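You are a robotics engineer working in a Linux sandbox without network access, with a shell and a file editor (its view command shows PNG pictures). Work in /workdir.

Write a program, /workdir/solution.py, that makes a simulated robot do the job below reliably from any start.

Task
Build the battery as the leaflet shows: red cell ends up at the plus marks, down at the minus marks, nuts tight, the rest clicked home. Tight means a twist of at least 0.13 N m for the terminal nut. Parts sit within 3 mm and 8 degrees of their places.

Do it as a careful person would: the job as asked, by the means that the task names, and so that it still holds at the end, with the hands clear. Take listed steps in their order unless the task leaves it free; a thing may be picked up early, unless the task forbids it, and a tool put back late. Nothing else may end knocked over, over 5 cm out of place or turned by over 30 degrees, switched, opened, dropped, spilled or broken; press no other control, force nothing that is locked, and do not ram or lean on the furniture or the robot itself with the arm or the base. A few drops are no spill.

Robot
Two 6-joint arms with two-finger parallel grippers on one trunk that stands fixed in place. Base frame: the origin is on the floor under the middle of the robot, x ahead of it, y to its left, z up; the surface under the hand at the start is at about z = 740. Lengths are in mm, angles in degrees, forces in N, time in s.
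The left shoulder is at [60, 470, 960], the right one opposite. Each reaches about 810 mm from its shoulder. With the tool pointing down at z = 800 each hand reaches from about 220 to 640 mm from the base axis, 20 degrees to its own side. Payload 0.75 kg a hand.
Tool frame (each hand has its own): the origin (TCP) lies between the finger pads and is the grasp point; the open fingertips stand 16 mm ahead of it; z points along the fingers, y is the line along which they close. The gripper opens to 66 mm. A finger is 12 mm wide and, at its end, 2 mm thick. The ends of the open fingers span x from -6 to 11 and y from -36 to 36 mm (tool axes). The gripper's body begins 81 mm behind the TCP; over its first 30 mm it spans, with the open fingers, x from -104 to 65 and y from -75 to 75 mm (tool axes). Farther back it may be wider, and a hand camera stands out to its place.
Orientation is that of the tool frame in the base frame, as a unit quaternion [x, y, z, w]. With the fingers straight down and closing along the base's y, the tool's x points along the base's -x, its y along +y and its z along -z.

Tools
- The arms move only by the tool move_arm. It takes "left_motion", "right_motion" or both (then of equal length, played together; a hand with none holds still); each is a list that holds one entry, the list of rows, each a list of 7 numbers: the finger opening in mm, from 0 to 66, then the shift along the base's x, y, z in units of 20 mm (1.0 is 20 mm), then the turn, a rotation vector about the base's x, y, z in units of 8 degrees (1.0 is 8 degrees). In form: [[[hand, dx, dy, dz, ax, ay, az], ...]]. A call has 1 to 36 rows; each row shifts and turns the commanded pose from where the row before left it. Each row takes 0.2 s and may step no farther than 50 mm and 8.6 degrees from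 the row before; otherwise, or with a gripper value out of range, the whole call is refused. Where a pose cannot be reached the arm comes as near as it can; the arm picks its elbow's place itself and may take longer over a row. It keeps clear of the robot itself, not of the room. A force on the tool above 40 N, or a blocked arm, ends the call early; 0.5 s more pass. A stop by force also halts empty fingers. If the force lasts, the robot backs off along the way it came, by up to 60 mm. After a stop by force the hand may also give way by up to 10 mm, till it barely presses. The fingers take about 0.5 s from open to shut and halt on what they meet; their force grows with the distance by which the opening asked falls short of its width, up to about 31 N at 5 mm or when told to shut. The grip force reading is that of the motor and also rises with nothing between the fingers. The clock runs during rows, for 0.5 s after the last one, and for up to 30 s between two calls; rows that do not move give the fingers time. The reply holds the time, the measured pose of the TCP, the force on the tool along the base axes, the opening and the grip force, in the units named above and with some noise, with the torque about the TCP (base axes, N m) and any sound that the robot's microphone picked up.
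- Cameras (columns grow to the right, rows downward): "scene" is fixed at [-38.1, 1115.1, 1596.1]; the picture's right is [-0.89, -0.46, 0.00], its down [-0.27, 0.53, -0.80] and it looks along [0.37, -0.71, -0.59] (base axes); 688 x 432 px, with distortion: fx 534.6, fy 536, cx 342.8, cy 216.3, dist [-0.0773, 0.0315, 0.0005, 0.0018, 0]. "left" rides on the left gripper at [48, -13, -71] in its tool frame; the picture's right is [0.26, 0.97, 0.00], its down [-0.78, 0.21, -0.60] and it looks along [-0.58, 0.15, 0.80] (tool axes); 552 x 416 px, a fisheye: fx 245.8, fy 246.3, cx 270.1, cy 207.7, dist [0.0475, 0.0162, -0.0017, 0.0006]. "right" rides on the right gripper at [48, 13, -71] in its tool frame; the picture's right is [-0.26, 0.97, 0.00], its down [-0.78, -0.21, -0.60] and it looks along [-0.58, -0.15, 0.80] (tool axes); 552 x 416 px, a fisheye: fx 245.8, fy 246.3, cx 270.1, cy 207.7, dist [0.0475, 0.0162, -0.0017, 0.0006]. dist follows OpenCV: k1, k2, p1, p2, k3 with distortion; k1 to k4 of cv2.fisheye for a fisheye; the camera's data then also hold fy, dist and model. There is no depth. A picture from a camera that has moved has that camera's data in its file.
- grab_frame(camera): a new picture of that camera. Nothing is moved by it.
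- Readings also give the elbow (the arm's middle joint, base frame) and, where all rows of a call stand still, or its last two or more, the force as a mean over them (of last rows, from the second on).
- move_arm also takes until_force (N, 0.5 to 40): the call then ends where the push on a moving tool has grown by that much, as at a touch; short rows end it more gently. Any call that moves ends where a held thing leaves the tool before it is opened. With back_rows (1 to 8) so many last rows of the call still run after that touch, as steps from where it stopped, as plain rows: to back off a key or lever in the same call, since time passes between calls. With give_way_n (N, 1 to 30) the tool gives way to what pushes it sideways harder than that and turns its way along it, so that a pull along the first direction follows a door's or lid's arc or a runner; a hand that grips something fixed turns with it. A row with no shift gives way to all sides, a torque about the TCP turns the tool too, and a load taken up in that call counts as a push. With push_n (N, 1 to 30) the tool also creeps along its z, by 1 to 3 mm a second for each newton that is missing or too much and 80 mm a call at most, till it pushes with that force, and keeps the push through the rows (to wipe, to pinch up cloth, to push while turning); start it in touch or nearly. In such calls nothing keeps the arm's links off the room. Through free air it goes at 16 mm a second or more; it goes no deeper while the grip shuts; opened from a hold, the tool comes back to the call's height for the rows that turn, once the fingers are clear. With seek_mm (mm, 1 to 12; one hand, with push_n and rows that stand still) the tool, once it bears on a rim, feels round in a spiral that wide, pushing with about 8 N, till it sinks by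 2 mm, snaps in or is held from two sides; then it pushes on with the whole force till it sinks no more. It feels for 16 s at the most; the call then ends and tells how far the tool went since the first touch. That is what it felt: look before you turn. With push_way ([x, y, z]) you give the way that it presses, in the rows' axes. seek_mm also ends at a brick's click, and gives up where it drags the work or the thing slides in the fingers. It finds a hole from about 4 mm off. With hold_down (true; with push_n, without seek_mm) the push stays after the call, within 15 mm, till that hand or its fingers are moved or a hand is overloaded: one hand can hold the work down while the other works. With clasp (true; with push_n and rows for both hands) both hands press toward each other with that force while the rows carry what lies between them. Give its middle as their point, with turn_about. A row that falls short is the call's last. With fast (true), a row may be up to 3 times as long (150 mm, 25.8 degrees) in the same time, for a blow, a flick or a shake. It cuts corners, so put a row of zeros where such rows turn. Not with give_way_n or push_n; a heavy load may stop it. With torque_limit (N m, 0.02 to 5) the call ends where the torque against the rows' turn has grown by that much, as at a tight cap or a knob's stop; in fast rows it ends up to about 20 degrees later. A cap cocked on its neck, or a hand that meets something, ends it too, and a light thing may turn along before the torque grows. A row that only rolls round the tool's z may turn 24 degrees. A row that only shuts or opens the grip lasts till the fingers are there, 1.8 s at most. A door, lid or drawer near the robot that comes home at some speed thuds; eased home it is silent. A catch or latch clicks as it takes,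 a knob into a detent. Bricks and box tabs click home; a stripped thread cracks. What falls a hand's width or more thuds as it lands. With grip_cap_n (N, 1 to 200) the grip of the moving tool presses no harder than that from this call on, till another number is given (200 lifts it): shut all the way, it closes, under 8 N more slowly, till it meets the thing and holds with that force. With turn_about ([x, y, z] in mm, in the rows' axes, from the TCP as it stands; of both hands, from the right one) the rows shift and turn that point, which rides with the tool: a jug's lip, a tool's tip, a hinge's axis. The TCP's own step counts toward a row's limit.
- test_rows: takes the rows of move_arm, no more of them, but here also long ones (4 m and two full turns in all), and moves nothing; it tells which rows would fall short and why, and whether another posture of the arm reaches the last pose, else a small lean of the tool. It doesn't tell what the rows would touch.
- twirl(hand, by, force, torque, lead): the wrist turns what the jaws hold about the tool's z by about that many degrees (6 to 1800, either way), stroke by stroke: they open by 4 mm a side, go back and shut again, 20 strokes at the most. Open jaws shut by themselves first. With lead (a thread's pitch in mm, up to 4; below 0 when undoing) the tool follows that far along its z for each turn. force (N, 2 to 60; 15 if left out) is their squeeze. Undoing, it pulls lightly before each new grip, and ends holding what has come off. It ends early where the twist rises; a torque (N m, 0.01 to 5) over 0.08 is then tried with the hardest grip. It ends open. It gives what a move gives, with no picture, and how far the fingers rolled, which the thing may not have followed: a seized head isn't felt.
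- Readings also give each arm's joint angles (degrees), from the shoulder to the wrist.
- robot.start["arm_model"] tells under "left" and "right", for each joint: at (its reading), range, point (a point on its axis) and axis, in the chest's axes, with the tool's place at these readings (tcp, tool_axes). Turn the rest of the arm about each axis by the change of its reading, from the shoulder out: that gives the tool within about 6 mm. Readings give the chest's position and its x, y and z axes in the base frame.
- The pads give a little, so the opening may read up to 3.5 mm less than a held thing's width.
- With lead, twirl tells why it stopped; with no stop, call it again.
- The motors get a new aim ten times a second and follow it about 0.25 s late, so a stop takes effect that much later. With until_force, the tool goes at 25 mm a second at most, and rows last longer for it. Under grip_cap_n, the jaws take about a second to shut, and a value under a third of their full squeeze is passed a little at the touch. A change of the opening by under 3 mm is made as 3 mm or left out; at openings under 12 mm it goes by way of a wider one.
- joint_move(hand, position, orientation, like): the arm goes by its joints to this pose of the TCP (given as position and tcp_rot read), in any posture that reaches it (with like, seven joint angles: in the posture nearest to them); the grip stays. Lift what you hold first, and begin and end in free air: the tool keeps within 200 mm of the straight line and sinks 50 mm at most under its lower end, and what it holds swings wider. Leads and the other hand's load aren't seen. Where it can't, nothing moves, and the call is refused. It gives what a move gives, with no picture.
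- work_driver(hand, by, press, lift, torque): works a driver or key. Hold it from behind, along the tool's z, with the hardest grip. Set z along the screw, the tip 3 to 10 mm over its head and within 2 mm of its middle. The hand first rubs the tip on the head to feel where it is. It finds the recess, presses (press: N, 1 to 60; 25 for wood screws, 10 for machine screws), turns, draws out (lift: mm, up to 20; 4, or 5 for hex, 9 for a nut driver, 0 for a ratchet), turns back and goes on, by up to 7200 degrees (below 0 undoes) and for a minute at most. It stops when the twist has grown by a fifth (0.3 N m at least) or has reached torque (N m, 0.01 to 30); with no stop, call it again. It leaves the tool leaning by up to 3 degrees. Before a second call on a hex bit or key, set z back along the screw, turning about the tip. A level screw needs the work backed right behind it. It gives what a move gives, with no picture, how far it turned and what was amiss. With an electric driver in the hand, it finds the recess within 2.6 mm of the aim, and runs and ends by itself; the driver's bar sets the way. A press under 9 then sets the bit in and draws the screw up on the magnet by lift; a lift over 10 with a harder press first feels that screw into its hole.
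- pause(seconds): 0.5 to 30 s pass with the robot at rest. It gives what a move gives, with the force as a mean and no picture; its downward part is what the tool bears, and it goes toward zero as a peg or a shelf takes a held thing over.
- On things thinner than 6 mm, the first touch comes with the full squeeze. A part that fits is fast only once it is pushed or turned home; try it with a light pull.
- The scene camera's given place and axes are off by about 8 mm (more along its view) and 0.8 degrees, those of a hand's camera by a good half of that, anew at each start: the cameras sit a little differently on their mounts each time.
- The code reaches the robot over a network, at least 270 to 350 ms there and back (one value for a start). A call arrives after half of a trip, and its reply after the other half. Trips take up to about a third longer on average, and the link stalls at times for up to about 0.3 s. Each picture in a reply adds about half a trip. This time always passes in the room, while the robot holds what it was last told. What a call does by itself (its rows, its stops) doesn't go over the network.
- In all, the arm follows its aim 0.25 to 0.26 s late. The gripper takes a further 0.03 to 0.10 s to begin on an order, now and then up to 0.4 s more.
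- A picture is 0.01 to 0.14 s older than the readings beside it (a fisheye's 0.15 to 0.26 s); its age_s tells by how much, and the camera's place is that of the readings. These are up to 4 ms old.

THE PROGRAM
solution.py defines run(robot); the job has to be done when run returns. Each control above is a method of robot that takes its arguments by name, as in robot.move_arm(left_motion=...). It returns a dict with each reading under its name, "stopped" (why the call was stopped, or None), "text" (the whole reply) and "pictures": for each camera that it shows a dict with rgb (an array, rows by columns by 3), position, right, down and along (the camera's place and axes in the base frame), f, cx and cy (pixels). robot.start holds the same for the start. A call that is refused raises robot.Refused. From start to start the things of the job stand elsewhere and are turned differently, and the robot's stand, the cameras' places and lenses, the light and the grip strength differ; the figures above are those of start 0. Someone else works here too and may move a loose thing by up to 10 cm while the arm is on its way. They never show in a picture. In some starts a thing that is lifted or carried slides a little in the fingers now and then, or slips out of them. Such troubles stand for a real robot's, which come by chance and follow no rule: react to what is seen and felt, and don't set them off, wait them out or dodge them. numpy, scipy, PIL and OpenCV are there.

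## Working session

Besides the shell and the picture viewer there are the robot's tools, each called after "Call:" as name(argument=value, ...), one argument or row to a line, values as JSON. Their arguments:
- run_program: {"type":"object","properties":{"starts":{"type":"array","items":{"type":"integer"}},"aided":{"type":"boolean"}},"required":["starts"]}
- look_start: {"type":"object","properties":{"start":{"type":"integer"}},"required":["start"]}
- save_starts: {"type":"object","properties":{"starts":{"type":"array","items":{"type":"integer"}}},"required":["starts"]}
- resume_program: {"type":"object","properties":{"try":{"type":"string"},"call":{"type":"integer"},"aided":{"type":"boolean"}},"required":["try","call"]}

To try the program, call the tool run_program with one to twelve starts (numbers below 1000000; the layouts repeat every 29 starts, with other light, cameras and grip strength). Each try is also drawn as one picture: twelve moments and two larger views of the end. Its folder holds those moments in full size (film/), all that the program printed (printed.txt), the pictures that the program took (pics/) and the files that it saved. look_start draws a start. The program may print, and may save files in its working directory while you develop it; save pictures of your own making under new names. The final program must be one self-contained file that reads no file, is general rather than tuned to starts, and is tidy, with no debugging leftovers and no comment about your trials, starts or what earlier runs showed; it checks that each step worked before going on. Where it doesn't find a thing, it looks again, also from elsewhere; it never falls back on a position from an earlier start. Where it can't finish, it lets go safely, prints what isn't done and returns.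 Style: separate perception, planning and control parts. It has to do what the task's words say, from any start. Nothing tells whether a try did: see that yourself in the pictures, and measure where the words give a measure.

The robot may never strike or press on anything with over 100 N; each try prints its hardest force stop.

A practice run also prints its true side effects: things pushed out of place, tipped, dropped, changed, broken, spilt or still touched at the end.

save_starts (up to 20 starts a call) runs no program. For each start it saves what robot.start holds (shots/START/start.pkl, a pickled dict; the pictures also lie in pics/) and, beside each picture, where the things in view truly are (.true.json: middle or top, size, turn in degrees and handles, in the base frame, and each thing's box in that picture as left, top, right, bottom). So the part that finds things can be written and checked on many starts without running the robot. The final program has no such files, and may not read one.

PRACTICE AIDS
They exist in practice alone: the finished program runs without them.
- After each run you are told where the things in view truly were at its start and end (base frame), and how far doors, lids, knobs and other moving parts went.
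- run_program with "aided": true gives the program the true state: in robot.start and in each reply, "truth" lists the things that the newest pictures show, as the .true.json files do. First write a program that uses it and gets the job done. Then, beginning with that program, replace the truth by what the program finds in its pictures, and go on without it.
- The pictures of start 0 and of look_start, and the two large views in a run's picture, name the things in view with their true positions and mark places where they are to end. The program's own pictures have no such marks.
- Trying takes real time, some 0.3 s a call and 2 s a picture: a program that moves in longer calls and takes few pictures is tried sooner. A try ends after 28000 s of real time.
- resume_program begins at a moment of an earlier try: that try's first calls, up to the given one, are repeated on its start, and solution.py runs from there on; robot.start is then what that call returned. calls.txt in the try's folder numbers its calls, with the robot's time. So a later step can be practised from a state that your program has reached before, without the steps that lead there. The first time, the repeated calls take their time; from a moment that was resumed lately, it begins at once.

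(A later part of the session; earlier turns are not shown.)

```bash
cd /workdir && cat src/20_vision.py src/25_hand.py
```

```text
# ======================================================================================
# PERCEPTION 1: pictures, colours and edge fitting
# ======================================================================================

MAT_COLOUR = np.array([140.0, 180.0, 155.0], np.float32)
SWELL = 0.3

# hue from, hue to, least and most saturation, least and most brightness; the mat sets the white point
COLOURS = {
    "red": (-22, 12, 0.42, 1.1, 0.22, 9),
    "orange": (13, 36, 0.42, 1.1, 0.22, 9),
    "amber": (28, 52, 0.50, 1.1, 0.25, 9),
    "yellow": (38, 74, 0.42, 1.1, 0.20, 9),
    "green": (112, 154, 0.38, 1.1, 0.14, 9),
    "teal": (160, 196, 0.40, 1.1, 0.14, 9),
    "blue": (203, 245, 0.42, 1.1, 0.18, 9),
    "slate": (168, 290, 0.03, 0.30, 0.33, 0.85),
    "mat": (118, 162, 0.13, 0.36, 0.30, 9),
    "white": (-999, 999, -1, 0.17, 0.66, 9),
    "steel": (-999, 999, -1, 0.11, 0.42, 9),
    "dark": (-999, 999, -1, 1.1, -1, 0.30),
}


def ramp(x, edge, width):
    return np.clip((x - edge) / width + 0.5, 0, 1)


def hsv_of(rgb):
    flat = np.ascontiguousarray(rgb, np.float32).reshape(-1, 1, 3) / 255.0
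    hsv = cv2.cvtColor(flat, cv2.COLOR_RGB2HSV).reshape(rgb.shape)
    return np.where(hsv[..., 0] > 300, hsv[..., 0] - 360, hsv[..., 0]), hsv[..., 1], hsv[..., 2]


def likeness(hsv, colour):
    """How much (0 to 1) each pixel looks like the named colour."""
    hue, sat, val = hsv
    h0, h1, s0, s1, v0, v1 = COLOURS[colour]
    return (ramp(hue, h0, 8) * ramp(-hue, -h1, 8) * ramp(sat, s0, 0.14) * ramp(-sat, -s1, 0.1)
            * ramp(val, v0, 0.1) * ramp(-val, -v1, 0.16))


def shade(rgb, kind):
    """A value for each pixel that falls by 1 or more across a clear edge of this kind."""
    if kind in ("hole", "bright"):
        return np.log(rgb.sum(-1) + 20) * (-1.4 if kind == "hole" else 4.0)
    if kind == "warm":
        return 14 * (rgb[..., 0] - rgb[..., 1]) / (rgb.sum(-1) + 90)
    return -5 * hsv_of(rgb)[1] if kind == "pale" else likeness(hsv_of(rgb), kind)


def mat_colour(rgb):
    """The colour that the green mat has in a raw picture; None if little of it shows."""
    pixels = rgb[::4, ::4].reshape(-1, 3).astype(np.float32) + 1
    logs = np.log(pixels)
    a, b = logs[:, 1] - logs[:, 0], logs[:, 1] - logs[:, 2]
    green = (a + b > 0.17) & (a > 0) & (a < 0.6) & (b > -0.1) & (b < 0.35) & (pixels[:, 1] > 60)
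    counts, a_edges, b_edges = np.histogram2d(a[green], b[green], 40, ((0, 0.8), (-0.3, 0.5)))
    i, j = np.unravel_index(cv2.GaussianBlur(counts, (0, 0), 1.2).argmax(), counts.shape)
    mat = green & (np.abs(a - a_edges[i] - 0.01) < 0.06) & (np.abs(b - b_edges[j] - 0.01) < 0.06)
    return np.median(pixels[mat], 0) if mat.mean() > 0.08 else None


class View:
    """A colour-balanced picture, its lens, the camera's pose and the bodies that block its sight."""

    def __init__(self, picture, eye, mat, blinds=(), side=None, motors=None):
        self.eye, self.blinds, self.layers = eye, list(blinds), {}
        self.side, self.motors = side, motors
        self.rgb = cv2.GaussianBlur(picture["rgb"].astype(np.float32) * (MAT_COLOUR / mat), (0, 0), 0.6)
        self.focal = np.array([picture["f"], picture.get("fy", picture["f"])])
        self.centre = np.array([picture["cx"], picture["cy"]])
        self.dist = np.asarray(picture["dist"], float)
        self.fisheye = picture["model"] == "fisheye"
        self.size = np.array(self.rgb.shape[1::-1])

    def hsv(self):
        return hsv_of(self.rgb)

    def without_picture(self):
        bare = copy.copy(self)
        bare.rgb, bare.hsv, bare.layers = None, None, None
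        return bare

    def layer(self, kind):
        """A blurred map that is high on the inner side of edges of this kind."""
        if kind not in self.layers:
            raw = self.rgb / 100 if kind == "any" else shade(self.rgb, kind) * (1 if kind in COLOURS else 0.6)
            self.layers[kind] = cv2.GaussianBlur(raw.astype(np.float32), (0, 0), 1.2)
        return self.layers[kind]

    def lens(self, p):
        """Pixels of points given in the camera's frame."""
        k = self.dist
        if self.fisheye:
            radial = np.maximum(np.hypot(p[..., 0], p[..., 1]), 1e-9)
            angle = np.arctan2(radial, p[..., 2])
            a2 = np.minimum(angle * angle, 3.0)
            xy = p[..., :2] * (angle * (1 + a2 * (k[0] + a2 * (k[1] + a2 * (k[2] + a2 * k[3])))) / radial)[..., None]
        else:
            x, y = p[..., 0] / p[..., 2], p[..., 1] / p[..., 2]
            r2 = x * x + y * y
            swell = 1 + r2 * (k[0] + r2 * (k[1] + r2 * k[4]))
            xy = np.stack([x * swell + 2 * k[2] * x * y + k[3] * (r2 + 2 * x * x),
                           y * swell + k[2] * (r2 + 2 * y * y) + 2 * k[3] * x * y], -1)
        return xy * self.focal + self.centre

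    def project(self, points):
        return self.lens(carry(inverse(self.eye), points))

    def rays(self, pixels):
        """Unit directions, in the outer frame, of n x 2 pixels."""
        flat = ((np.asarray(pixels, float) - self.centre) / self.focal).reshape(-1, 1, 2)
        undo = cv2.fisheye.undistortPoints if self.fisheye else cv2.undistortPoints
        xy = undo(flat, np.eye(3), self.dist).reshape(-1, 2)
        return unit(np.column_stack([xy, np.ones(len(xy))])) @ self.eye[:3, :3].T

    def on_level(self, pixels, z):
        """Where the rays of these pixels meet the level plane at height z."""
        rays = self.rays(pixels)
        return self.eye[:3, 3] + rays * ((z - self.eye[2, 3]) / np.minimum(rays[:, 2:], -1e-3))

    def inside(self, pixels, border=4):
        within = ((pixels > border) & (pixels < self.size - 1 - border)).all(-1)
        if self.fisheye:
            within &= np.linalg.norm(pixels - self.size / 2, axis=-1) < 0.505 * self.size[0] - border
        return within

    def sees(self, points, others=(), margin=1.0):
        """Which points lie in the picture with nothing in front of them."""
        seen = self.inside(self.project(points))
        for solid in self.blinds + list(others):
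            seen &= ~solid.hides(self.eye[:3, 3], points, margin)
        return seen

    def sample(self, pixels, image=None):
        image = self.rgb if image is None else image
        flat = pixels.reshape(-1, 2).astype(np.float32)
        rows = np.concatenate([flat, np.zeros((512 - len(flat) % 512, 2), np.float32)]).reshape(-1, 512, 2)
        values = cv2.remap(image, rows, None, cv2.INTER_LINEAR, borderMode=cv2.BORDER_REPLICATE)
        return values.reshape(-1, *image.shape[2:])[:len(flat)].reshape(*pixels.shape[:-1], *image.shape[2:])


class Edges:
    """Points on a body's edges: place, direction along and across (outward), and the kind of contrast.

    A kind is the colour on the inner side; "hole" is darker inside, "bright" lighter, "pale" greyer,
    "warm" redder. A kind with a question mark is only preferred: a shiny face mirrors what is near it.
    """

    def __init__(self, points=None, along=None, across=None, kind="any"):
        self.points = np.zeros((0, 3)) if points is None else np.asarray(points, float)
        self.along = np.broadcast_to(np.zeros(3) if along is None else along, self.points.shape)
        self.across = np.broadcast_to(np.zeros(3) if across is None else across, self.points.shape)
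        self.kinds = np.broadcast_to(np.asarray(kind, "U8"), len(self.points))

    def __len__(self):
        return len(self.points)

    def __getitem__(self, keep):
        return Edges(self.points[keep], self.along[keep], self.across[keep], self.kinds[keep])

    def __add__(self, other):
        return Edges(*(np.concatenate([getattr(self, name), getattr(other, name)])
                       for name in ("points", "along", "across", "kinds")))

    def moved(self, frame):
        rot = frame[:3, :3].T
        return Edges(carry(frame, self.points), self.along @ rot, self.across @ rot, self.kinds)

    def unhidden(self, eye, solids, margin=-0.4):
        keep = np.ones(len(self), bool)
        for solid in solids:
            keep &= ~solid.hides(eye, self.points, margin)
        return self[keep]

    def in_picture(self, view):
        """Pixels and outward pixel normals of edges given in the view's outer frame."""
        pixels = view.project(self.points)
        along = unit(view.project(self.points + 0.1 * self.along) - pixels)
        normals = along[:, ::-1] * [1, -1]
        outward = ((view.project(self.points + 0.1 * self.across) - pixels) * normals).sum(1)
        return pixels, normals * np.where(outward < 0, -1, 1)[:, None]


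def line_edges(a, b, across, kind, spacing=2.0):
    a, b = np.asarray(a, float), np.asarray(b, float)
    count = max(2, int(norm(b - a) / spacing))
    shares = (np.arange(count) + 1.0) / (count + 1)
    return Edges(a + shares[:, None] * (b - a), unit(b - a), unit(across), kind)


def ring_edges(centre, radius, kind, count=24, inward=False):
    angles = (np.arange(count) + 0.5) * 2 * np.pi / count
    out = np.column_stack([np.cos(angles), np.sin(angles), np.zeros(count)])
    return Edges(centre + radius * out, np.cross(EZ, out), -out if inward else out, kind)


def frame_edges(xs, ys, z, kind, spacing=2.0):
    """The four sides of a level rectangle."""
    edges = Edges()
    for end, sign in ((0, -1), (1, 1)):
        edges += line_edges([xs[end], ys[0], z], [xs[end], ys[1], z], sign * EX, kind, spacing)
        edges += line_edges([xs[0], ys[end], z], [xs[1], ys[end], z], sign * EY, kind, spacing)
    return edges


def rod_sides(eye, x, y, radius, zs, kind, spacing=2.0):
    """The two straight outlines of an upright cylinder, as seen from eye."""
    to_eye = np.array([eye[0] - x, eye[1] - y, 0.0])
    edges = Edges()
    if norm(to_eye) > radius * 1.3:
        for sign in (-1, 1):
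            out = bearing(heading(to_eye) + sign * math.degrees(math.acos(radius / norm(to_eye))))
            foot = np.array([x, y, 0.0]) + radius * out
            edges += line_edges(foot + zs[0] * EZ, foot + zs[1] * EZ, out, kind, spacing)
    return edges


def rod_rim(eye, centre, radius, up, kind, count=24, near_kind=None):
    """The rim of an upright cylinder's end (up: 1 top, -1 bottom) where it is outline, else as near_kind."""
    ring = ring_edges(np.asarray(centre, float), radius, kind, count)
    facing = (unit(eye - ring.points) * ring.across).sum(1)
    if (eye[2] - centre[2]) * up > 0:
        edges = ring[facing < 0.03]
        if near_kind:
            edges += ring_edges(np.asarray(centre, float), radius, near_kind, count)[facing > 0.12]
        return edges
    return Edges(ring.points, ring.along, ring.across + up * EZ, kind)[facing > 0.03]


def rod_edges(eye, radius, zs, kind, count=24, near_kind=None):
    """The whole outline of a cylinder round the z axis."""
    return (rod_sides(eye, 0, 0, radius, zs, kind) + rod_rim(eye, zs[0] * EZ, radius, -1, kind, count, near_kind)
            + rod_rim(eye, zs[1] * EZ, radius, 1, kind, count, near_kind))


def bore_edges(eye, x, y, radius, zs, kind, count=18):
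    """The outline of what shows through a round hole."""
    edges = Edges()
    for z, other in (zs, zs[::-1]):
        ring = ring_edges(np.array([x, y, z]), radius, kind, count, inward=True)
        through = ring.points + (eye - ring.points) * (other - z) / (eye[2] - z + 1e-6)
        edges += ring[np.hypot(through[:, 0] - x, through[:, 1] - y) < radius + 0.1]
    return edges


def box_edges(eye, xs, ys, zs, kind, crease=None, spacing=2.0):
    """The outline of a box as seen from eye; with crease, also the edges between two visible faces."""
    limits = np.array([xs, ys, zs], float)
    faces = {(axis, end): (eye[axis] - limits[axis, end]) * (2 * end - 1) for axis in range(3) for end in (0, 1)}
    edges = Edges()
    for first, second in itertools.combinations(faces, 2):
        shown = int(faces[first] > 0) + int(faces[second] > 0)
        if first[0] == second[0] or not shown or (shown == 2 and not crease):
            continue
        if shown == 2 and min(faces[first], faces[second]) < 0.15 * norm(eye - limits.mean(1)):
            continue
        ends, across = limits.T.copy(), np.zeros(3)
        for axis, end in (first, second):
            ends[:, axis], across[axis] = limits[axis, end], 2 * end - 1
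        if shown == 2:
            across[second[0]] = 0
        edges += line_edges(*ends, across, kind if shown == 1 else crease, spacing)
    return edges


def contrast(inner, outer, kinds):
    """How well (0 to 1) the colours on the two sides of each edge suit its kind."""
    suits = np.ones(inner.shape[:-1], np.float32)
    for kind in np.unique(kinds[kinds != "any"]):
        rows, name = kinds == kind, kind.rstrip("?")
        suits[rows] = np.clip(shade(inner[rows], name) - shade(outer[rows], name), 0 if name == kind else 0.5, 1)
    return suits


def search_edges(view, pixels, normals, kinds, reach, lenience):
    """Along each normal, the offset in pixels of the best suited edge, and how sure it is (0 to 1)."""
    offsets = np.arange(-2 * reach - 4, 2 * reach + 4.5) / 2
    line = pixels[:, None] + offsets[None, :, None] * normals[:, None]
    sideways = (normals[:, ::-1] * [1, -1])[:, None]
    profile = sum(view.sample(line + step * sideways) for step in (-1.2, 0, 1.2)) / 3
    slope = np.linalg.norm(profile[:, 5:-3] - profile[:, 3:-5], axis=-1)
    offsets = offsets[4:-4]
    sure = np.maximum(contrast(profile[:, :-8], profile[:, 8:], kinds), lenience) * slope / (slope + 8)
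    peak = np.zeros_like(sure, bool)
    peak[:, 1:-1] = (slope[:, 1:-1] >= slope[:, :-2]) & (slope[:, 1:-1] > slope[:, 2:])
    merit = sure * peak * np.sqrt(slope) * np.exp(-0.5 * (offsets / (0.8 * reach + 0.5))**2)
    best = np.clip(merit.argmax(1), 1, len(offsets) - 2)
    rows = np.arange(len(best))
    before, at, after = (slope[rows, best + k] for k in (-1, 0, 1))
    fine = np.clip(0.5 * (before - after) / np.minimum(before - 2 * at + after, -1e-6), -0.5, 0.5)
    return offsets[best] + 0.5 * fine, (sure * peak)[rows, best]


class Fit:
    """A fitted pose, its covariance in its own frame, and how sure each of the expected edges is there."""

    def __init__(self, frame, covariance, sure=(0.0,)):
        self.pose, self.covariance, self.found = frame, covariance, int(np.count_nonzero(sure))
        self.expected, self.support = len(sure), self.found / len(sure)
        self.merit = 0.5 * (self.support + float(np.mean(sure))) + 0.0015 * min(self.found, 80)

    def good(self, support=0.55, found=12):
        return self.support >= support and self.found >= found


def best_fit(fits):
    return max(fits, key=lambda fit: fit.merit)


def visible_edges(view, shape, frame, others=()):
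    """The edges of a shape at this pose that the view should show, in the shape's own frame.

    Edges that run away from the eye are thinned out as much as they look shortened.
    """
    eye = carry(inverse(frame), view.eye[:3, 3])
    edges = shape(eye)
    lengths = np.linalg.norm(np.cross(edges.along, unit(edges.points - eye)), axis=1)
    edges = edges[np.diff(np.round(np.cumsum(lengths)), prepend=0) > 0]
    return edges[view.sees(carry(frame, edges.points), others)] if len(edges) else edges


def scan(view, shape, frames, shifts, others=()):
    """Tries each pose at each shift; returns the best score and pose."""
    best = (-1.0, frames[0])
    for frame in frames:
        edges = visible_edges(view, shape, frame, others)
        if len(edges) < 6:
            continue
        edges = edges[np.linspace(0, len(edges) - 1, min(len(edges), 90)).astype(int)].moved(frame)
        normals = edges.in_picture(view)[1]
        pixels = view.project(edges.points[None] + shifts[:, None])
        score = np.zeros(len(shifts))
        for kind in np.unique(edges.kinds):
            rows, layer = edges.kinds == kind, view.layer(kind.rstrip("?"))
            step = (view.sample(pixels[:, rows] - 2.2 * normals[rows], layer)
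                    - view.sample(pixels[:, rows] + 2.2 * normals[rows], layer))
            step = np.minimum(np.linalg.norm(step, axis=-1), 0.4) if kind == "any" else np.clip(step, -0.4, 0.8)
            score += step.sum(1) / (len(edges) + 20)
        if score.max() > best[0]:
            best = (float(score.max()), shifted(frame, shifts[score.argmax()]))
    return best


def grid(step, *reaches):
    """Shifts on a regular grid; each reach is a vector out to the grid's border."""
    spans = [np.linspace(-1, 1, 2 * int(math.ceil(norm(reach) / step)) + 1) for reach in reaches]
    return np.array(list(itertools.product(*spans))) @ np.array(reaches, float)


def fit_pose(sights, start, spread, expect=None, reaches=(5, 3, 2), others=(), lenience=0.0):
    """Moves a body from start until its edges lie on those of the pictures.

    sights lists (view, shape) pairs. spread holds the six deviations, or the covariance, of the
    pose that is expected (start, unless given), in the body's own frame. Blur makes light things
    look a little larger or smaller; that swell is fitted along with the pose. With lenience, edges
    of the wrong colours count a little as well.
    """
    expect = start if expect is None else expect
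    spread = np.asarray(spread, float)
    prior = np.eye(7) / SWELL**2
    prior[:6, :6] = np.linalg.inv(spread if spread.ndim == 2 else np.diag(spread**2))
    frame, swell = start, 0.0
    for reach in reaches:
        marks = []
        for view, shape in sights:
            edges = visible_edges(view, shape, frame, others)
            if len(edges):
                pixels, normals = edges.moved(frame).in_picture(view)
                offset, sure = search_edges(view, pixels, normals, edges.kinds, reach, lenience)
                marks.append((view, edges, pixels + offset[:, None] * normals, normals, sure * (sure > 0.2)))
        if not marks:
            return Fit(frame, np.linalg.inv(prior)[:6, :6])
        sure = np.concatenate([mark[4] for mark in marks])
        kinds = np.concatenate([mark[1].kinds for mark in marks])
        swells = np.where(np.isin(kinds, ("hole", "dark", "dark?")), -1.0, kinds != "any")

        def misses(trial):
            return swell * swells + np.concatenate([((view.project(carry(trial, edges.points)) - at) * normals).sum(1)
                                                    for view, edges, at, normals, _ in marks])

        miss = misses(frame)
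        slopes = np.column_stack([(misses(frame @ nudge(0.05 * axis)) - miss) / 0.05 for axis in np.eye(6)] + [swells])
        for scale in (0.6, 0.4, 0.3, 0.25):
            weights = sure / (1 + (miss / (scale * reach))**2)**2 / 0.7**2
            normal = slopes.T @ (weights[:, None] * slopes) + prior
            step = -np.linalg.solve(normal, slopes.T @ (weights * miss) + prior @ np.r_[offset_of(frame, expect), swell])
            frame, swell = frame @ nudge(step[:6]), swell + step[6]
            miss = misses(frame)
    return Fit(frame, np.linalg.inv(normal)[:6, :6], sure * (np.abs(miss) < 1.2))


# ======================================================================================
# PERCEPTION 2: the gripper and where its camera sits
# ======================================================================================

OPEN = 66.0
TIP = np.array([3.7, 0.0, 16.0])

# Corners of one finger in the tool frame: x, distance outward from the gripping face, z
FINGER_BLADE = [(-1.2, 0, 16), (8.6, 0, 16), (-1.2, 2.3, 16), (8.6, 2.3, 16), (17, 4, -25), (17, 20, -25),
                (-16, 20, -25), (-26, 6.5, -52), (-26, 28, -52)]
FINGER_ROOT = [(17, 4, -25), (17, 20, -25), (27, 5, -42), (27, 27, -42), (27, 7, -55), (27, 28, -55),
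               (-26, 6.5, -52), (-26, 28, -52), (-20, 8, -81), (20, 8, -81), (-20, 34, -81), (20, 34, -81)]
# The finger rail, the two cameras and the wrist, as spans in x, y and z
HAND_BOXES = [((-25, 25), (-75, 75), (-111, -81)), ((-104, -25), (-22, 22), (-125, -81)),
              ((20, 65), (-30, 30), (-95, -62)), ((-35, 35), (-40, 40), (-215, -111))]
HAND_BODY = [Solid.box(*spans) for spans in HAND_BOXES]


def nominal_mount(side):
    """The camera's pose in the tool frame, as the robot reports it."""
    s = SIGN[side]
    u, _, v = np.linalg.svd([[0.256 * s, -0.7757, -0.5769], [0.9667, 0.2055 * s, 0.1528 * s], [0, -0.5968, 0.8024]])
    return pose([48.0, -12.8 * s, -70.9], u @ v)


@functools.cache
def one_finger(sign):
    return [Solid.hull([(x, sign * out, z) for x, out, z in part]) for part in (FINGER_BLADE, FINGER_ROOT)]


def finger_solids(width):
    return [solid for sign in (-1, 1) for solid in placed(one_finger(sign), pose(sign * width / 2 * EY))]


@functools.cache
def hand_points(width):
    """Points all over the fingers and on the front and sides of the hand's body."""
    points = []
    for sign, back in itertools.product((-1, 1), (0, 5, 11, 19, 29, 41, 55, 68)):
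        xs = (-1.2 - 0.365 * back, 8.6 + 0.2 * back + 0.4 * max(back - 41, 0) * (back < 60) + 5 * (back > 60))
        inner, outer = 0.1 * back, min(2.3 + 0.43 * back, 28)
        points += [(x, sign * (width / 2 + out), 16 - back) for out in (inner, outer)
                   for x in np.linspace(*xs, 3 + back // 25)]
    for xs, ys, zs in HAND_BOXES:
        front = itertools.product(*(np.linspace(*span, 2 + int(span[1] - span[0]) // 20) for span in (xs, ys)))
        points += [(x, y, zs[1]) for x, y in front] + list(itertools.product(xs, ys, (zs[0], sum(zs) / 2)))
    return np.array(points, float)


def finger_shape(width):
    edges = Edges()
    for s in (-1, 1):
        y = s * width / 2
        edges += line_edges([-1.15, y, 16], [-23.4, y + s * 6.2, -45], [-1, -0.5 * s, 0], "dark", 3)
        edges += line_edges([0, y, 16], [7.5, y, 16], [0, -0.5 * s, 1], "dark", 1)
        edges += line_edges([8.62, y + s * 2.25, 16], [16.82, y + s * 19.96, -25], [1, 0.3 * s, 0.3], "dark", 2.3)
    return lambda eye: edges


def find_mount(side, shots):
    """The camera's true pose in the tool frame, from (view, opening) pairs of the empty hand; None on failure."""
    sights = [(view, finger_shape(width)) for view, width in shots]
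    for view, _ in sights:
        view.eye, view.blinds = nominal_mount(side), []
    shifts = grid(1.5, 12 * EX, 10 * EY, 15 * EZ)
    fits = [fit_pose(sights, scan(view, shape, [pose()], shifts)[1], [6, 6, 6, 0.4, 0.4, 0.4], pose(), (10, 6, 3, 2))
            for view, shape in sights]
    best = max(fits, key=lambda fit: fit.support)
    return inverse(best.pose) @ nominal_mount(side) if best.good(0.6) else None
```

```bash
cd /workdir && cat src/30_parts.py
```

```text
# ======================================================================================
# PERCEPTION 3: the parts' shapes. A part's frame lies in the middle of its underside as
# it is fitted; the housing's x points to the socket
# ======================================================================================

DECK = 44.0
ROWS = (-74.75, -49.0, -20.3, 5.4)
HOLES = [(x, y) for x in ROWS for y in (-12.85, 12.85)]
STUDS = (-61.85, -7.45)
STUD_TOP = 92.0
BLOCK_MIDDLE = sum(STUDS) / 2
FUSE_SLOT, BOARD_SLOT, SOCKET, SOCKET_TOP = 37.65, 58.45, 79.55, 55.2

HOUSING_SOLIDS = [Solid.box((-91, 91), (-27.5, 27.5), (0, DECK - 1)),
                  Solid.box((SOCKET - 4.4, SOCKET + 4.4), (-10, 10), (DECK, SOCKET_TOP)),
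                  *(Solid.rod(x, 0, 4.5, (DECK, 63)) for x in STUDS),
                  *(Solid.rod(x, 0, 2.6, (63, STUD_TOP)) for x in STUDS)]
SPACER_LIPS = [Solid.box((end * 51.5, end * 53.5), (-25, 25), (7, 13)) for end in (-1, 1)]
DISC_SOLIDS = [Solid.rod(0, 0, 22.5, (0, 2)), Solid.rod(0, 0, 7.6, (2, 11))]
NUT_SOLIDS = [Solid.rod(0, 0, 9.5, (4, 14)), Solid.rod(0, 0, 6, (0, 4))]
FUSE_SOLIDS = [Solid.box((-4.5, 4.5), (-14.5, 14.5), (0, 21.3)), Solid.box((-0.5, 0.5), (-12.5, 12.5), (-12.6, 0))]


def housing_shape(eye):
    edges = frame_edges((-91, 91), (-27.5, 27.5), DECK, "any", 5)
    for x, y in HOLES:
        edges += ring_edges(np.array([x, y, DECK - 0.8]), 10.97, "hole", 20)
    edges += frame_edges((FUSE_SLOT - 1.6, FUSE_SLOT + 1.6), (-12.95, 12.95), DECK - 0.8, "hole", 2.5)
    edges += frame_edges((BOARD_SLOT - 4.3, BOARD_SLOT + 4.3), (-16.4, 16.4), DECK - 0.8, "hole", 2.5)
    edges += box_edges(eye, (SOCKET - 4.4, SOCKET + 4.4), (-9.95, 9.95), (DECK, SOCKET_TOP), "amber", "bright")
    for x, y in itertools.product((-91, 91), (-27.5, 27.5)):
        edges += line_edges([x, y, 4], [x, y, DECK], [np.sign(x), np.sign(y), 0], "any", 5)
    return edges.unhidden(eye, HOUSING_SOLIDS)


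def cell_shape(eye):
    steep = unit(eye - 35 * EZ)[2]
    red = "warm" if steep < -0.6 else "red"
    edges = rod_sides(eye, 0, 0, 10.5, (8, 56), "teal?" if abs(steep) > 0.7 else "teal", 3)
    edges += rod_sides(eye, 0, 0, 10.5, (59, 69.5), red) + rod_rim(eye, 69.4 * EZ, 10.5, 1, red, 20)
    edges += rod_rim(eye, 0.4 * EZ, 10.5, -1, "teal?" if steep < -0.3 else "teal", 18)
    band = ring_edges(58.3 * EZ, 10.5, red, 20)
    edges += Edges(band.points, band.along, -EZ, red)[(unit(eye - band.points) * band.across).sum(1) > 0.12]
    if unit(eye - 70 * EZ)[2] > 0.3:
        edges += ring_edges(70.2 * EZ, 4.1, "red", 12, inward=True)
    if unit(eye)[2] < -0.3:
        edges += ring_edges(0 * EZ, 9.0, "pale", 20)
    return edges


def spacer_shape(eye):
    edges = box_edges(eye, (-56, 56), (-27.5, 27.5), (0, 7), "yellow", spacing=4)
    for x, y in HOLES:
        edges += bore_edges(eye, x - BLOCK_MIDDLE, y, 11.1, (0, 7), "yellow", 14)
    return edges.unhidden(eye, SPACER_LIPS, 0.6)


def disc_shape(eye):
    edges = rod_edges(eye, 22.5, (0, 2), "orange", 36) + rod_edges(eye, 7.6, (2, 11), "dark?", 20)
    return edges.unhidden(eye, DISC_SOLIDS)


def nut_shape(eye):
    edges = rod_edges(eye, 9.5, (4, 14), "yellow?", 24, "bright?")
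    for z, up in ((14, 1), (0, -1)):
        if unit(eye - z * EZ)[2] * up > 0.3:
            edges += ring_edges(z * EZ, 2.55, "hole", 10)
    return edges


def cover_shape(eye):
    return box_edges(eye, (-56, 56), (-27.5, 27.5), (0, 30), "blue", spacing=3)


def fuse_shape(eye):
    edges = box_edges(eye, (-4.5, 4.5), (-14.4, 14.4), (0, 21.3), "orange", spacing=1.5)
    for ys in ((-12.5, -4.5), (4.5, 12.5)):
        blade = box_edges(eye, (-0.5, 0.5), ys, (-12.6, 0), "steel?", spacing=1.5)
        edges += blade[blade.points[:, 2] < -1.5]
    return edges.unhidden(eye, FUSE_SOLIDS[:1])


def board_shape(eye):
    edges = box_edges(eye, (-3.9, 3.9), (-16, 16), (0, 42), "green")
    if unit(eye - 42 * EZ)[2] > 0.3:
        low = edges[(edges.points[:, 2] > 20) & (edges.points[:, 2] <= 36)]
        edges = edges[edges.points[:, 2] > 36] + Edges(low.points, low.along, low.across)
        for y in (-10.7, -3.6, 3.6, 10.7):
            edges += frame_edges((-1.9, 1.9), (y - 1.9, y + 1.9), 42.2, "bright", 1.2)
    return edges


def cap_shape(eye):
    return box_edges(eye, (-7.3, 7.3), (-12.8, 12.8), (0, 15.9), "red", spacing=1.5)


Mark = collections.namedtuple("Mark", "colour least most height")
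Pinch = collections.namedtuple("Pinch", "point axis width leans cost")
STEEP, ANY_LEAN = range(-60, 61, 10), range(-180, 180, 15)
UPRIGHT, UPSIDE_DOWN, ON_FACE, ON_EDGE = np.eye(3), turn(EX * 180), turn(EY * 90), turn(EX * 90)


class Kind:
    """A kind of part.

    marks are its blobs as seen from afar (areas in mm2). rests are the ways in which it may be
    found, the usual one first, each with the cost of putting it down that way. A pinch is a place
    where the fingers can take it, the axis along which they close and the angles by which the hand
    may lean about that axis.
    """

    def __init__(self, name, shape, solids, marks, rests, pinches, is_round=False, tilts=False):
        self.name, self.shape, self.solids, self.marks = name, shape, solids, marks
        self.pinches, self.is_round, self.tilts = pinches, is_round, tilts
        self.corners = np.vstack([solid.corners for solid in solids])
        self.middle = (self.corners.min(0) + self.corners.max(0)) / 2
        self.radius = np.linalg.norm(self.corners - self.middle, axis=1).max()
        self.is_long = self.radius > 50
        self.twins = [flat_pose((0, 0, 0), yaw) for yaw in range(0, 360, 15 if is_round else 180)]
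        self.rests = [(pose([*(-rot @ self.middle)[:2], -(self.corners @ rot[2]).min()], rot), cost)
                      for rot, cost in rests]

    def bottom(self, frame):
        return carry(frame, self.corners)[:, 2].min()


def pinches_along(xs, z, leans):
    return [Pinch((x, 0, z), EY, 55, leans, abs(x) * 0.04) for x in xs]


HOUSING = Kind("housing", housing_shape, HOUSING_SOLIDS, [Mark("slate", 3000, 22000, 30)], [(UPRIGHT, 0)],
               pinches_along((-70, -45, -20, 0, 20, 45, 70), 24, STEEP))
HOUSING.twins = HOUSING.twins[:1]
CELL = Kind("cell", cell_shape, [Solid.rod(0, 0, 10.5, (0, 70))],
            [Mark("red", 200, 700, 70), Mark("teal", 600, 1700, 12)], [(UPRIGHT, 0), (UPSIDE_DOWN, 0), (ON_FACE, 20)],
            [Pinch((0, 0, 61), EY, 21, range(-90, 91, 15), 0), Pinch((0, 0, 9), EY, 21, range(90, 271, 15), 0)],
            is_round=True)
SPACER = Kind("spacer", spacer_shape, [Solid.box((-56, 56), (-27.5, 27.5), (0, 7)), *SPACER_LIPS],
              [Mark("yellow", 1500, 7000, 12)], [(UPRIGHT, 0)], pinches_along((-40, -20, 0, 20, 40), 5, STEEP), tilts=True)
DISC = Kind("disc", disc_shape, DISC_SOLIDS, [Mark("orange", 750, 2000, 4)], [(UPRIGHT, 0)],
            [Pinch((0, 0, 8), EY, 15, STEEP, 0)], is_round=True, tilts=True)
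NUT = Kind("nut", nut_shape, NUT_SOLIDS, [Mark("yellow", 170, 560, 12)], [(UPRIGHT, 0), (UPSIDE_DOWN, 6), (ON_FACE, 6)],
           [Pinch((0, 0, 9), EY, 19, ANY_LEAN, 0)], is_round=True)
COVER = Kind("cover", cover_shape, [Solid.box((-56, 56), (-27.5, 27.5), (0, 30))], [Mark("blue", 3500, 11000, 24)],
             [(UPRIGHT, 0)], pinches_along((-40, -20, 0, 20, 40), 16, STEEP))
FUSE = Kind("fuse", fuse_shape, FUSE_SOLIDS, [Mark("orange", 330, 900, 6)], [(ON_FACE, 0), (UPRIGHT, math.inf)],
            [Pinch((0, 0, 13), EY, 29, [*range(-135, 136, 15), -50, -40, 40, 50], 0)])
BOARD = Kind("board", board_shape, [Solid.box((-3.9, 3.9), (-16, 16), (0, 42))], [Mark("green", 120, 1400, 32)],
             [(UPRIGHT, 20), (ON_FACE, 0)], [Pinch((0, 0, 35), EX, 7.8, STEEP, 0), Pinch((0, 0, 33), EY, 32, ANY_LEAN, 1)])
CAP = Kind("cap", cap_shape, [Solid.box((-7.5, 7.5), (-13, 13), (0, 16))], [Mark("red", 200, 800, 11)], [(UPRIGHT, 0)],
           [Pinch((0, 0, 10), EY, 26, STEEP, 0), Pinch((0, 0, 10), EX, 15, STEEP, 0.5)])
LOOSE_KINDS = (CELL, SPACER, DISC, NUT, COVER, FUSE, BOARD, CAP)


class Seat:
    """A part's place in the housing.

    The part first meets the rest when it is travel above that place, and it is safely in below caught.
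    It is let go release above it, by a hand that leans most_lean at the most. Some parts have to be
    pushed until they click.
    """

    def __init__(self, name, kind, at, travel, caught, rot=UPRIGHT, release=0, most_lean=46, clicks=False):
        self.name, self.kind, self.pose = name, kind, pose(at, rot)
        self.travel, self.caught, self.release = travel, caught, release
        self.most_lean, self.clicks = most_lean, clicks


FUSE_SEAT = Seat("fuse", FUSE, (FUSE_SLOT, 0, DECK), 12.6, 8.5, most_lean=56, clicks=True)
SEATS = [
    *(Seat("plus cell", CELL, (x, y, 4), DECK - 4, 25, release=14) for x, y in HOLES if x in ROWS[0::2]),
    *(Seat("minus cell", CELL, (x, y, 74), DECK - 4, 25, UPSIDE_DOWN, 14) for x, y in HOLES if x in ROWS[1::2]),
    Seat("spacer", SPACER, (BLOCK_MIDDLE, 0, 64), STUD_TOP - 64, 16),
    *(Seat("disc", DISC, (x, 0, 74), STUD_TOP - 74, 11) for x in STUDS),
    *(Seat("nut", NUT, (x, 0, 85), STUD_TOP - 85, 3, most_lean=4) for x in STUDS),
    Seat("cover", COVER, (BLOCK_MIDDLE, 0, 72), 27, 6, clicks=True),
    FUSE_SEAT,
    Seat("board", BOARD, (BOARD_SLOT, 0, 26), DECK - 26, 14, clicks=True),
    Seat("cap", CAP, (SOCKET, 0, DECK), SOCKET_TOP - DECK, 7, clicks=True),
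]
```

```bash
cd /workdir && cat src/40_calibration.py src/45_survey.py src/48_scene.py src/55_layout.py
```

```text
# ======================================================================================
# PERCEPTION 4: the motors' offsets, found from sightings of the housing
# ======================================================================================

OFFSET_SPREAD = np.array([0.7, 0.7, 0.7, 2.5, 2.5, 2.5])
MODEL_SPREAD = np.array([0.8, 0.8, 0.8, 0.4, 0.4, 0.3])


class Calibration:
    """Kalman filter for both arms' joint offsets and for the housing's x, y and heading on the table."""

    def __init__(self):
        self.state = np.zeros(15)
        self.covariance = np.diag(np.r_[OFFSET_SPREAD, OFFSET_SPREAD, 0, 0, 0]**2)

    @staticmethod
    def part(side):
        return slice(0, 6) if side == "left" else slice(6, 12)

    def offsets(self, side):
        return self.state[self.part(side)].copy()

    def doubt(self, side):
        """Rough variances of the hand's place and turn."""
        variances = self.covariance.diagonal()[self.part(side)]
        return np.array([60 * variances[1:3].sum(), variances[3:5].mean()])

    @property
    def housing(self):
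        return flat_pose([*self.state[12:14], TABLE], self.state[14])

    def put_housing(self, frame, spread=100.0):
        self.state[12:] = [*frame[:2, 3], heading(frame[:3, 0])]
        self.covariance[12:], self.covariance[:, 12:] = 0, 0
        self.loosen(spread)

    def loosen(self, spread):
        self.covariance[12:, 12:] += np.eye(3) * spread**2

    def update(self, side, motors, seen, covariance):
        """Takes in the housing's pose in the tool frame, seen at these motor readings."""
        def miss(state):
            frame = inverse(flat_pose([*state[12:14], TABLE], state[14]))
            frame = frame @ forward(side, motors + state[self.part(side)]) @ seen
            return np.r_[frame[:3, 3], turn_vector(frame[:3, :3])]

        noise, state = 3 * covariance + np.diag(MODEL_SPREAD**2), self.state
        for _ in range(3):
            now = miss(state)
            slopes = np.column_stack([(miss(state + 0.01 * axis) - now) / 0.01 for axis in np.eye(15)])
            gain = self.covariance @ slopes.T @ np.linalg.inv(slopes @ self.covariance @ slopes.T + noise)
            state = self.state - gain @ (now + slopes @ (self.state - state))
        self.state, self.covariance = state, self.covariance - gain @ slopes @ self.covariance


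# ======================================================================================
# PERCEPTION 5: what lies where on the table, and where there is room
# ======================================================================================

TABLE_X, TABLE_Y = (185.0, 800.0), (-640.0, 680.0)
TALLEST = 105
# Nothing of a colour stands higher than this above the table
COLOUR_HEIGHTS = {"teal": 76, "red": 76, "green": 46, "yellow": 38, "blue": 33, "orange": 26, "white": 16, "mat": 0}
Blob = collections.namedtuple("Blob", "colour pixel size on_mat whole")


class Glance:
    """What is kept of a picture: its coloured blobs and, for each pixel, how high the thing there can be."""

    def __init__(self, view, known=()):
        masks = {colour: (likeness(view.hsv, colour) > 0.5).astype(np.uint8) for colour in [*COLOUR_HEIGHTS, "slate"]}
        heights = np.full(view.rgb.shape[:2], TALLEST, np.uint8)
        for colour, height in COLOUR_HEIGHTS.items():
            heights[masks[colour] > 0] = height
        self.heights = cv2.dilate(cv2.medianBlur(heights, 5), np.ones((3, 3), np.uint8))
        hidden = cv2.morphologyEx((view.hsv[2] < 0.24).astype(np.uint8), cv2.MORPH_OPEN, np.ones((13, 13), np.uint8))
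        self.blobs = [blob for colour, mask in masks.items() if colour not in ("white", "mat")
                      for blob in self.find_blobs(colour, mask, masks["mat"], hidden)]
        if self.blobs and known:
            floor = view.on_level([blob.pixel for blob in self.blobs], TABLE)
            behind = np.any([solid.hides(view.eye[:3, 3], floor, 4) for solid in known], 0)
            self.blobs = list(itertools.compress(self.blobs, ~behind))
        self.view = view.without_picture()

    @staticmethod
    def find_blobs(colour, mask, mat, hidden):
        if colour == "slate":
            mask = cv2.morphologyEx(mask, cv2.MORPH_OPEN, np.ones((2, 2), np.uint8))
        joined = cv2.morphologyEx(mask, cv2.MORPH_CLOSE, np.ones((5, 5) if colour == "slate" else (3, 3), np.uint8))
        count, labels, stats, middles = cv2.connectedComponentsWithStats(joined)
        for label in range(1, count):
            x, y, w, h, size = stats[label]
            if size >= 14:
                window = np.s_[max(y - 6, 0):y + h + 6, max(x - 6, 0):x + w + 6]
                blob = (labels[window] == label).astype(np.uint8)
                rim = cv2.dilate(blob, np.ones((11, 11), np.uint8)) > blob
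                cut = min(x, y) < 2 or x + w > mask.shape[1] - 2 or y + h > mask.shape[0] - 2
                yield Blob(colour, middles[label], size, mat[window][rim].mean() > 0.1,
                           not cut and hidden[window][rim].mean() < 0.06)

    def shows_free(self, points):
        pixels = self.view.project(points)
        columns, rows = np.clip(np.round(pixels).astype(int), 0, self.view.size - 1).T
        return self.view.inside(pixels) & (points[:, 2] - TABLE > self.heights[rows, columns])

    def spots(self, mark):
        """Each blob that suits a mark, with its place and the uncertainty of that."""
        for blob in self.blobs:
            if blob.colour == mark.colour:
                at = self.view.on_level([blob.pixel], TABLE + mark.height)[0]
                ray = at - self.view.eye[:3, 3]
                area = blob.size * (norm(ray) / self.view.focal[0])**2
                if (TABLE_X[0] < at[0] < TABLE_X[1] and TABLE_Y[0] < at[1] < TABLE_Y[1] and -ray[2] > 0.45 * norm(ray)
                        and mark.least * (1 if blob.whole else 0.4) < area < mark.most):
                    yield blob, at, (4 + 0.02 * norm(ray)**2 / -ray[2] + 0.1 * math.sqrt(area)) * (2 - blob.whole)


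class Table:
    """All glances at the table so far."""

    def __init__(self):
        self.glances = []

    def free(self, points):
        """Which points some picture shows to be in free air."""
        free = points[:, 2] - TABLE > TALLEST
        for glance in reversed(self.glances):
            if free.all():
                break
            free[~free] = glance.shows_free(points[~free])
        return free

    def candidates(self, kind):
        """Places where such a part seems to lie, with how well the pictures agree on each, best first."""
        found = []
        for rank, mark in enumerate(kind.marks):
            spots = sorted(((spread, index, blob, at) for index, glance in enumerate(self.glances)
                            for blob, at, spread in glance.spots(mark)), key=lambda spot: spot[0])
            while spots:
                near = [norm(at - spots[0][3]) < spots[0][0] + spread for spread, _, _, at in spots]
                group = list(itertools.compress(spots, near))
                spots = [spot for spot, taken in zip(spots, near) if not taken]
                at = np.average([spot[3] for spot in group], 0, [spot[0]**-2 for spot in group])
                seen = {spot[1] for spot in group}
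                against = [index for index, glance in enumerate(self.glances)
                           if index not in seen and glance.shows_free(at[None] - mark.height * 0.4 * EZ)[0]]
                votes = min(len(seen), 3) + any(spot[2].on_mat for spot in group) - 1.5 * rank
                found.append((votes - min(len(against), 3), at))
        return sorted(found, key=lambda candidate: -candidate[0])

    def forget(self, kind, at, radius):
        for glance, mark in itertools.product(self.glances, kind.marks):
            gone = [id(blob) for blob, place, spread in glance.spots(mark) if norm((place - at)[:2]) < radius + spread]
            glance.blobs = [blob for blob in glance.blobs if id(blob) not in gone]


# ======================================================================================
# PERCEPTION 6: exact poses of parts on the table, in the hand and in the housing
# ======================================================================================

VIEW_SPREAD = np.diag([1.5, 1.5, 1.5, 0.7, 0.7, 0.7])**2
LENIENCE = 0.28


def find_part(view, kind, spot, reach=16.0):
    """The best fit of a part around a spot of the table, however it rests."""
    step = 2.0 + kind.radius / 60
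    shifts = grid(step, reach * EX, reach * EY)
    fits = []
    for rest, _ in kind.rests:
        period = 1 if kind.is_round and abs(rest[2, 2]) > 0.5 else 360
        period = 180 if period == 360 and len(kind.twins) == 2 and abs(rest[2, 2]) > 0.5 else period
        frames = [flat_pose([*spot[:2], TABLE + lift], yaw) @ rest for lift in ((0, 12) if kind.tilts else (0,))
                  for yaw in np.arange(0, period, min(12, 350 / kind.radius))]
        starts = [scan(view, kind.shape, frames, shifts)[1]]
        if kind.tilts:
            middle = carry(starts[0], kind.middle)
            frames = [turned_about(starts[0], turn(bearing(way) * tilt), middle)
                      for way in range(0, 360, 45) for tilt in (10, 20)]
            starts.append(scan(view, kind.shape, frames, grid(2, 4 * EX, 4 * EY, 4 * EZ))[1])
        for start in starts:
            tilt = 10 if kind.tilts else 2.5
            spread = spread_about(start, carry(start, kind.middle), (10, 10, 8), (tilt, tilt, 10))
            fits.append(fit_pose([(view, kind.shape)], start, spread, reaches=(8, 5, 3, 2)))
    return best_fit(fits)


def refit(view, kind, fit):
    """Takes one more view of a part that is thought to lie still."""
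    start = scan(view, kind.shape, [fit.pose], grid(1.5, 6 * EX, 6 * EY))[1]
    return fit_pose([(view, kind.shape)], start, fit.covariance + VIEW_SPREAD, fit.pose)


def levelled(kind, fit):
    """The pose set straight if the part seems to rest on a level surface, and on the table if near that."""
    frame, middle = fit.pose, carry(fit.pose, kind.middle)
    up = max((sign * axis for axis in frame[:3, :3].T for sign in (-1, 1)), key=lambda axis: axis[2])
    if kind.is_round and abs(frame[2, 2]) < 0.1:
        return turned_about(frame, turn_onto(frame[:3, 2], frame[:3, 2] * [1, 1, 0]), middle)
    return turned_about(frame, turn_onto(up, EZ), middle) if angle_between(up, EZ) < 5 else frame


def fit_in_hand(view, tool, load):
    """The pose of a held part in the tool's frame. Between the pads it can only slide and swing."""
    shape, expect = load.kind.shape, tool @ load.pose
    spread = spread_about(load.pose, TIP, (1.5, 0.3, 1.5), (1.0, 2.0, 0.8))
    fit = fit_pose([(view, shape)], expect, spread, lenience=LENIENCE)
    shifts = grid(1.2, 11 * tool[:3, 0], 11 * tool[:3, 2])
    for enough, reach in ((0.88, 32), (0.55, 92)):
        if fit.merit < enough:
            starts = sorted((scan(view, shape, [tool @ turned_about(load.pose, turn(EY * swing), TIP)], shifts)
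                             for swing in range(-reach, reach + 1, 4)), key=lambda start: -start[0])
            spread = spread_about(load.pose, TIP, (5, 0.4, 5), (1.5, reach / 2, 1.0))
            slid = best_fit(fit_pose([(view, shape)], start, spread, expect, lenience=LENIENCE) for _, start in starts[:4])
            fit = slid if slid.good(0.7) and slid.merit > fit.merit + 0.06 else fit
    fit.pose = inverse(tool) @ fit.pose
    return fit


def fit_offered(view, kind, frame, tool):
    """The pose of a part that the other hand holds out in front of this tool."""
    start = scan(view, kind.shape, [frame], grid(1.2, 10 * tool[:3, 0], 10 * tool[:3, 1]))[1]
    return fit_pose([(view, kind.shape)], start, [3, 3, 3, 1.2, 1.2, 1.2], frame, lenience=LENIENCE)


class Scene:
    """What is known: the table, the motors' offsets, the housing's pose and the parts in it."""

    def __init__(self):
        self.table, self.calibration = Table(), Calibration()
        self.fitted, self.laid = [], []

    @property
    def housing(self):
        return self.calibration.housing

    def bodies(self):
        return [(HOUSING, pose())] + [(seat.kind, seat.pose) for seat in self.fitted]

    def assembly_solids(self):
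        return [solid for kind, frame in self.bodies() for solid in placed(kind.solids, self.housing @ frame)]

    def laid_solids(self):
        return [solid for kind, frame in self.laid for solid in placed(kind.solids, frame)]

    def assembly_shape(self, eye, also=()):
        bodies = self.bodies() + list(also)
        solids = [placed(kind.solids, frame) for kind, frame in bodies]
        edges = Edges()
        for index, (kind, frame) in enumerate(bodies):
            others = itertools.chain(*solids[:index], *solids[index + 1:])
            edges += kind.shape(carry(inverse(frame), eye)).moved(frame).unhidden(eye, others, 0.7)
        return edges

    def fit_housing(self, view, reach=0.0, swing=0.0, others=()):
        """Fits the housing with the parts in it, within so many mm and degrees of where it was."""
        start = self.housing
        if reach:
            frames = [start @ flat_pose((0, 0, 0), yaw) for yaw in np.arange(-swing, swing + 1, 4)]
            start = scan(view, self.assembly_shape, frames, grid(2.5, reach * EX, reach * EY), others)[1]
        shift, spin = np.sqrt(self.calibration.doubt(view.side)) + [2.0, 0.7]
        spread = [shift + 3, shift + 3, shift, spin, spin, spin + 3]
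        return fit_pose([(view, self.assembly_shape)], start, spread, reaches=(8, 5, 3, 2), others=others)

    def fit_in_seat(self, view, seat, housing):
        """Fits a part in its seat or on its way into it."""
        frame = housing @ seat.pose
        others = [solid.moved(housing @ at) for kind, at in self.bodies() for solid in kind.solids]
        start = scan(view, seat.kind.shape, [frame], np.outer(np.arange(0, seat.travel + 2, 1.5), EZ), others)[1]
        fits = [fit_pose([(view, seat.kind.shape)], at, [0.5, 0.5, 4, 1.5, 1.5, 1], others=others) for at in (frame, start)]
        return fits[1] if fits[1].merit > fits[0].merit + 0.1 else fits[0]


# ======================================================================================
# PLANNING 2: where to build, and where to put a part down
# ======================================================================================

PLAN_STEP = 5.0
PLAN_ORIGIN = np.array([150.0, -600.0])
PLAN_SIZE = (100, 241)


class FloorPlan:
    """A map of the table with the distance from each place to what is not known to be free."""

    def __init__(self, room, ignore=(), avoid=()):
        cells = np.indices(PLAN_SIZE).reshape(2, -1).T * PLAN_STEP + PLAN_ORIGIN
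        points = np.column_stack([cells, np.full(len(cells), TABLE + 3)])
        free = room.table.free(points) | (distance_to(room.own, points) < 12)
        for at, radius in ignore:
            free |= np.linalg.norm(cells - at[:2], axis=1) < radius
        free &= (distance_to(room.solids + list(avoid), points) > 0) & (cells[:, 0] > TABLE_X[0])
        free = cv2.morphologyEx(free.reshape(PLAN_SIZE).astype(np.uint8), cv2.MORPH_CLOSE, np.ones((2, 2), np.uint8))
        self.cells = cells
        self.distances = cv2.distanceTransform(np.pad(free, 1), cv2.DIST_L2, 5)[1:-1, 1:-1] * PLAN_STEP

    def clearance(self, points):
        index = np.clip(np.round((points[..., :2] - PLAN_ORIGIN) / PLAN_STEP).astype(int), 0, np.array(PLAN_SIZE) - 1)
        return self.distances[index[..., 0], index[..., 1]]


def footprint(frame, margin):
    return Solid.box((-91 - margin, 91 + margin), (-27.5 - margin, 27.5 + margin), (-5, TALLEST)).moved(frame)


def reach_cost(frame, sides):
    """How hard the seats are to reach with the housing at a pose; sides tells which arm brings each kind."""
    leaning = FUSE_SEAT.pose @ tips_at(12 * EZ, turn(EY * 45) @ DOWN)
    cost = min(min(1.5 * strain(side, shifted(frame @ leaning, -12 * EX)) + 2 * (side != sides.get(FUSE, side))
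                   for side in SIDES), 30)
    for seat in SEATS:
        at = carry(frame, seat.pose[:3, 3])
        distances = {side: norm((at - SHOULDER[side])[:2]) for side in SIDES}
        distance = max(distances.values()) if seat.kind not in sides else distances[sides[seat.kind]]
        cost += 0.01 * max(distance - 500, 0) + 0.06 * max(distance - 555, 0)
        cost += 0.2 * max(TRUNK_FRONT + 62 - at[0], 0) + 0.008 * max(TRUNK_FRONT + 120 - at[0], 0)
    return cost


def building_sites(plan, loose, sides):
    """Poses for the housing within reach of both arms, best first, with the loose parts that lie in the way."""
    sites = []
    for yaw in range(-110, 111, 10):
        outline = outline_of(HOUSING, flat_pose((0, 0, 0), yaw))
        for x, y in itertools.product(range(270, 400, 10), range(-80, 81, 10)):
            clearance = plan.clearance(outline + [x, y]).min()
            if clearance < 10:
                continue
            frame = flat_pose((x, y, TABLE), yaw)
            gaps = [np.linalg.norm(outline + [x, y] - at[:2], axis=1).min() - kind.radius * 0.7 for kind, at in loose]
            in_way = [part for part, room in zip(loose, gaps) if room < 25]
            cost = (reach_cost(frame, sides) + 0.06 * max(35 - clearance, 0) + 3 * len(in_way)
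                    + 0.03 * sum(50 - room for room in gaps if 25 <= room < 50))
            sites.append((cost, frame, in_way))
    return sorted(sites, key=lambda site: site[0])


def plan_put_down(side, kind, hold, room, plan, next_holds=()):
    """A stance for setting a held part on a free spot, so that it can be taken again with one of next_holds."""
    rests = rests_for(kind, hold)
    if not rests:
        return NO_STANCE
    rest = min(rests, key=lambda option: option[1] + (option[0] @ hold.tool)[2, 2])[0]

    def onward(frame):
        tools = [(end, twin @ end.hold.tool) for end in next_holds for twin in twins_at(kind, frame)[::1 + 2 * kind.is_round]]
        return min([end.cost + strain(end.side, tool) for end, tool in tools if from_above(tool)] + [20])

    sides = [side] + [end.side for end in next_holds[:1]]
    distances = np.max([np.linalg.norm(plan.cells - SHOULDER[who][:2], axis=1) for who in sides], 0)
    spare = plan.distances.ravel() - kind.radius
    costs = (0.01 * np.abs(distances - 420) + 0.1 * np.maximum(distances - 560, 0) + 0.1 * np.maximum(35 - spare, 0)
             + 0.1 * np.maximum(300 - plan.cells[:, 0], 0) + np.where(spare < 5, math.inf, 0))
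    options = []
    for _ in range(5):
        spot, cost = plan.cells[costs.argmin()], costs.min()
        for frame in (flat_pose([*spot, TABLE], yaw) @ rest for yaw in range(0, 360, 20)):
            stance = best_stance(side, hold, [frame], room, (10,))
            if stance.side:
                options.append(stance._replace(cost=stance.cost + cost + onward(frame)))
        costs[np.linalg.norm(plan.cells - spot, axis=1) < 40] = math.inf
    return cheapest(options)
```

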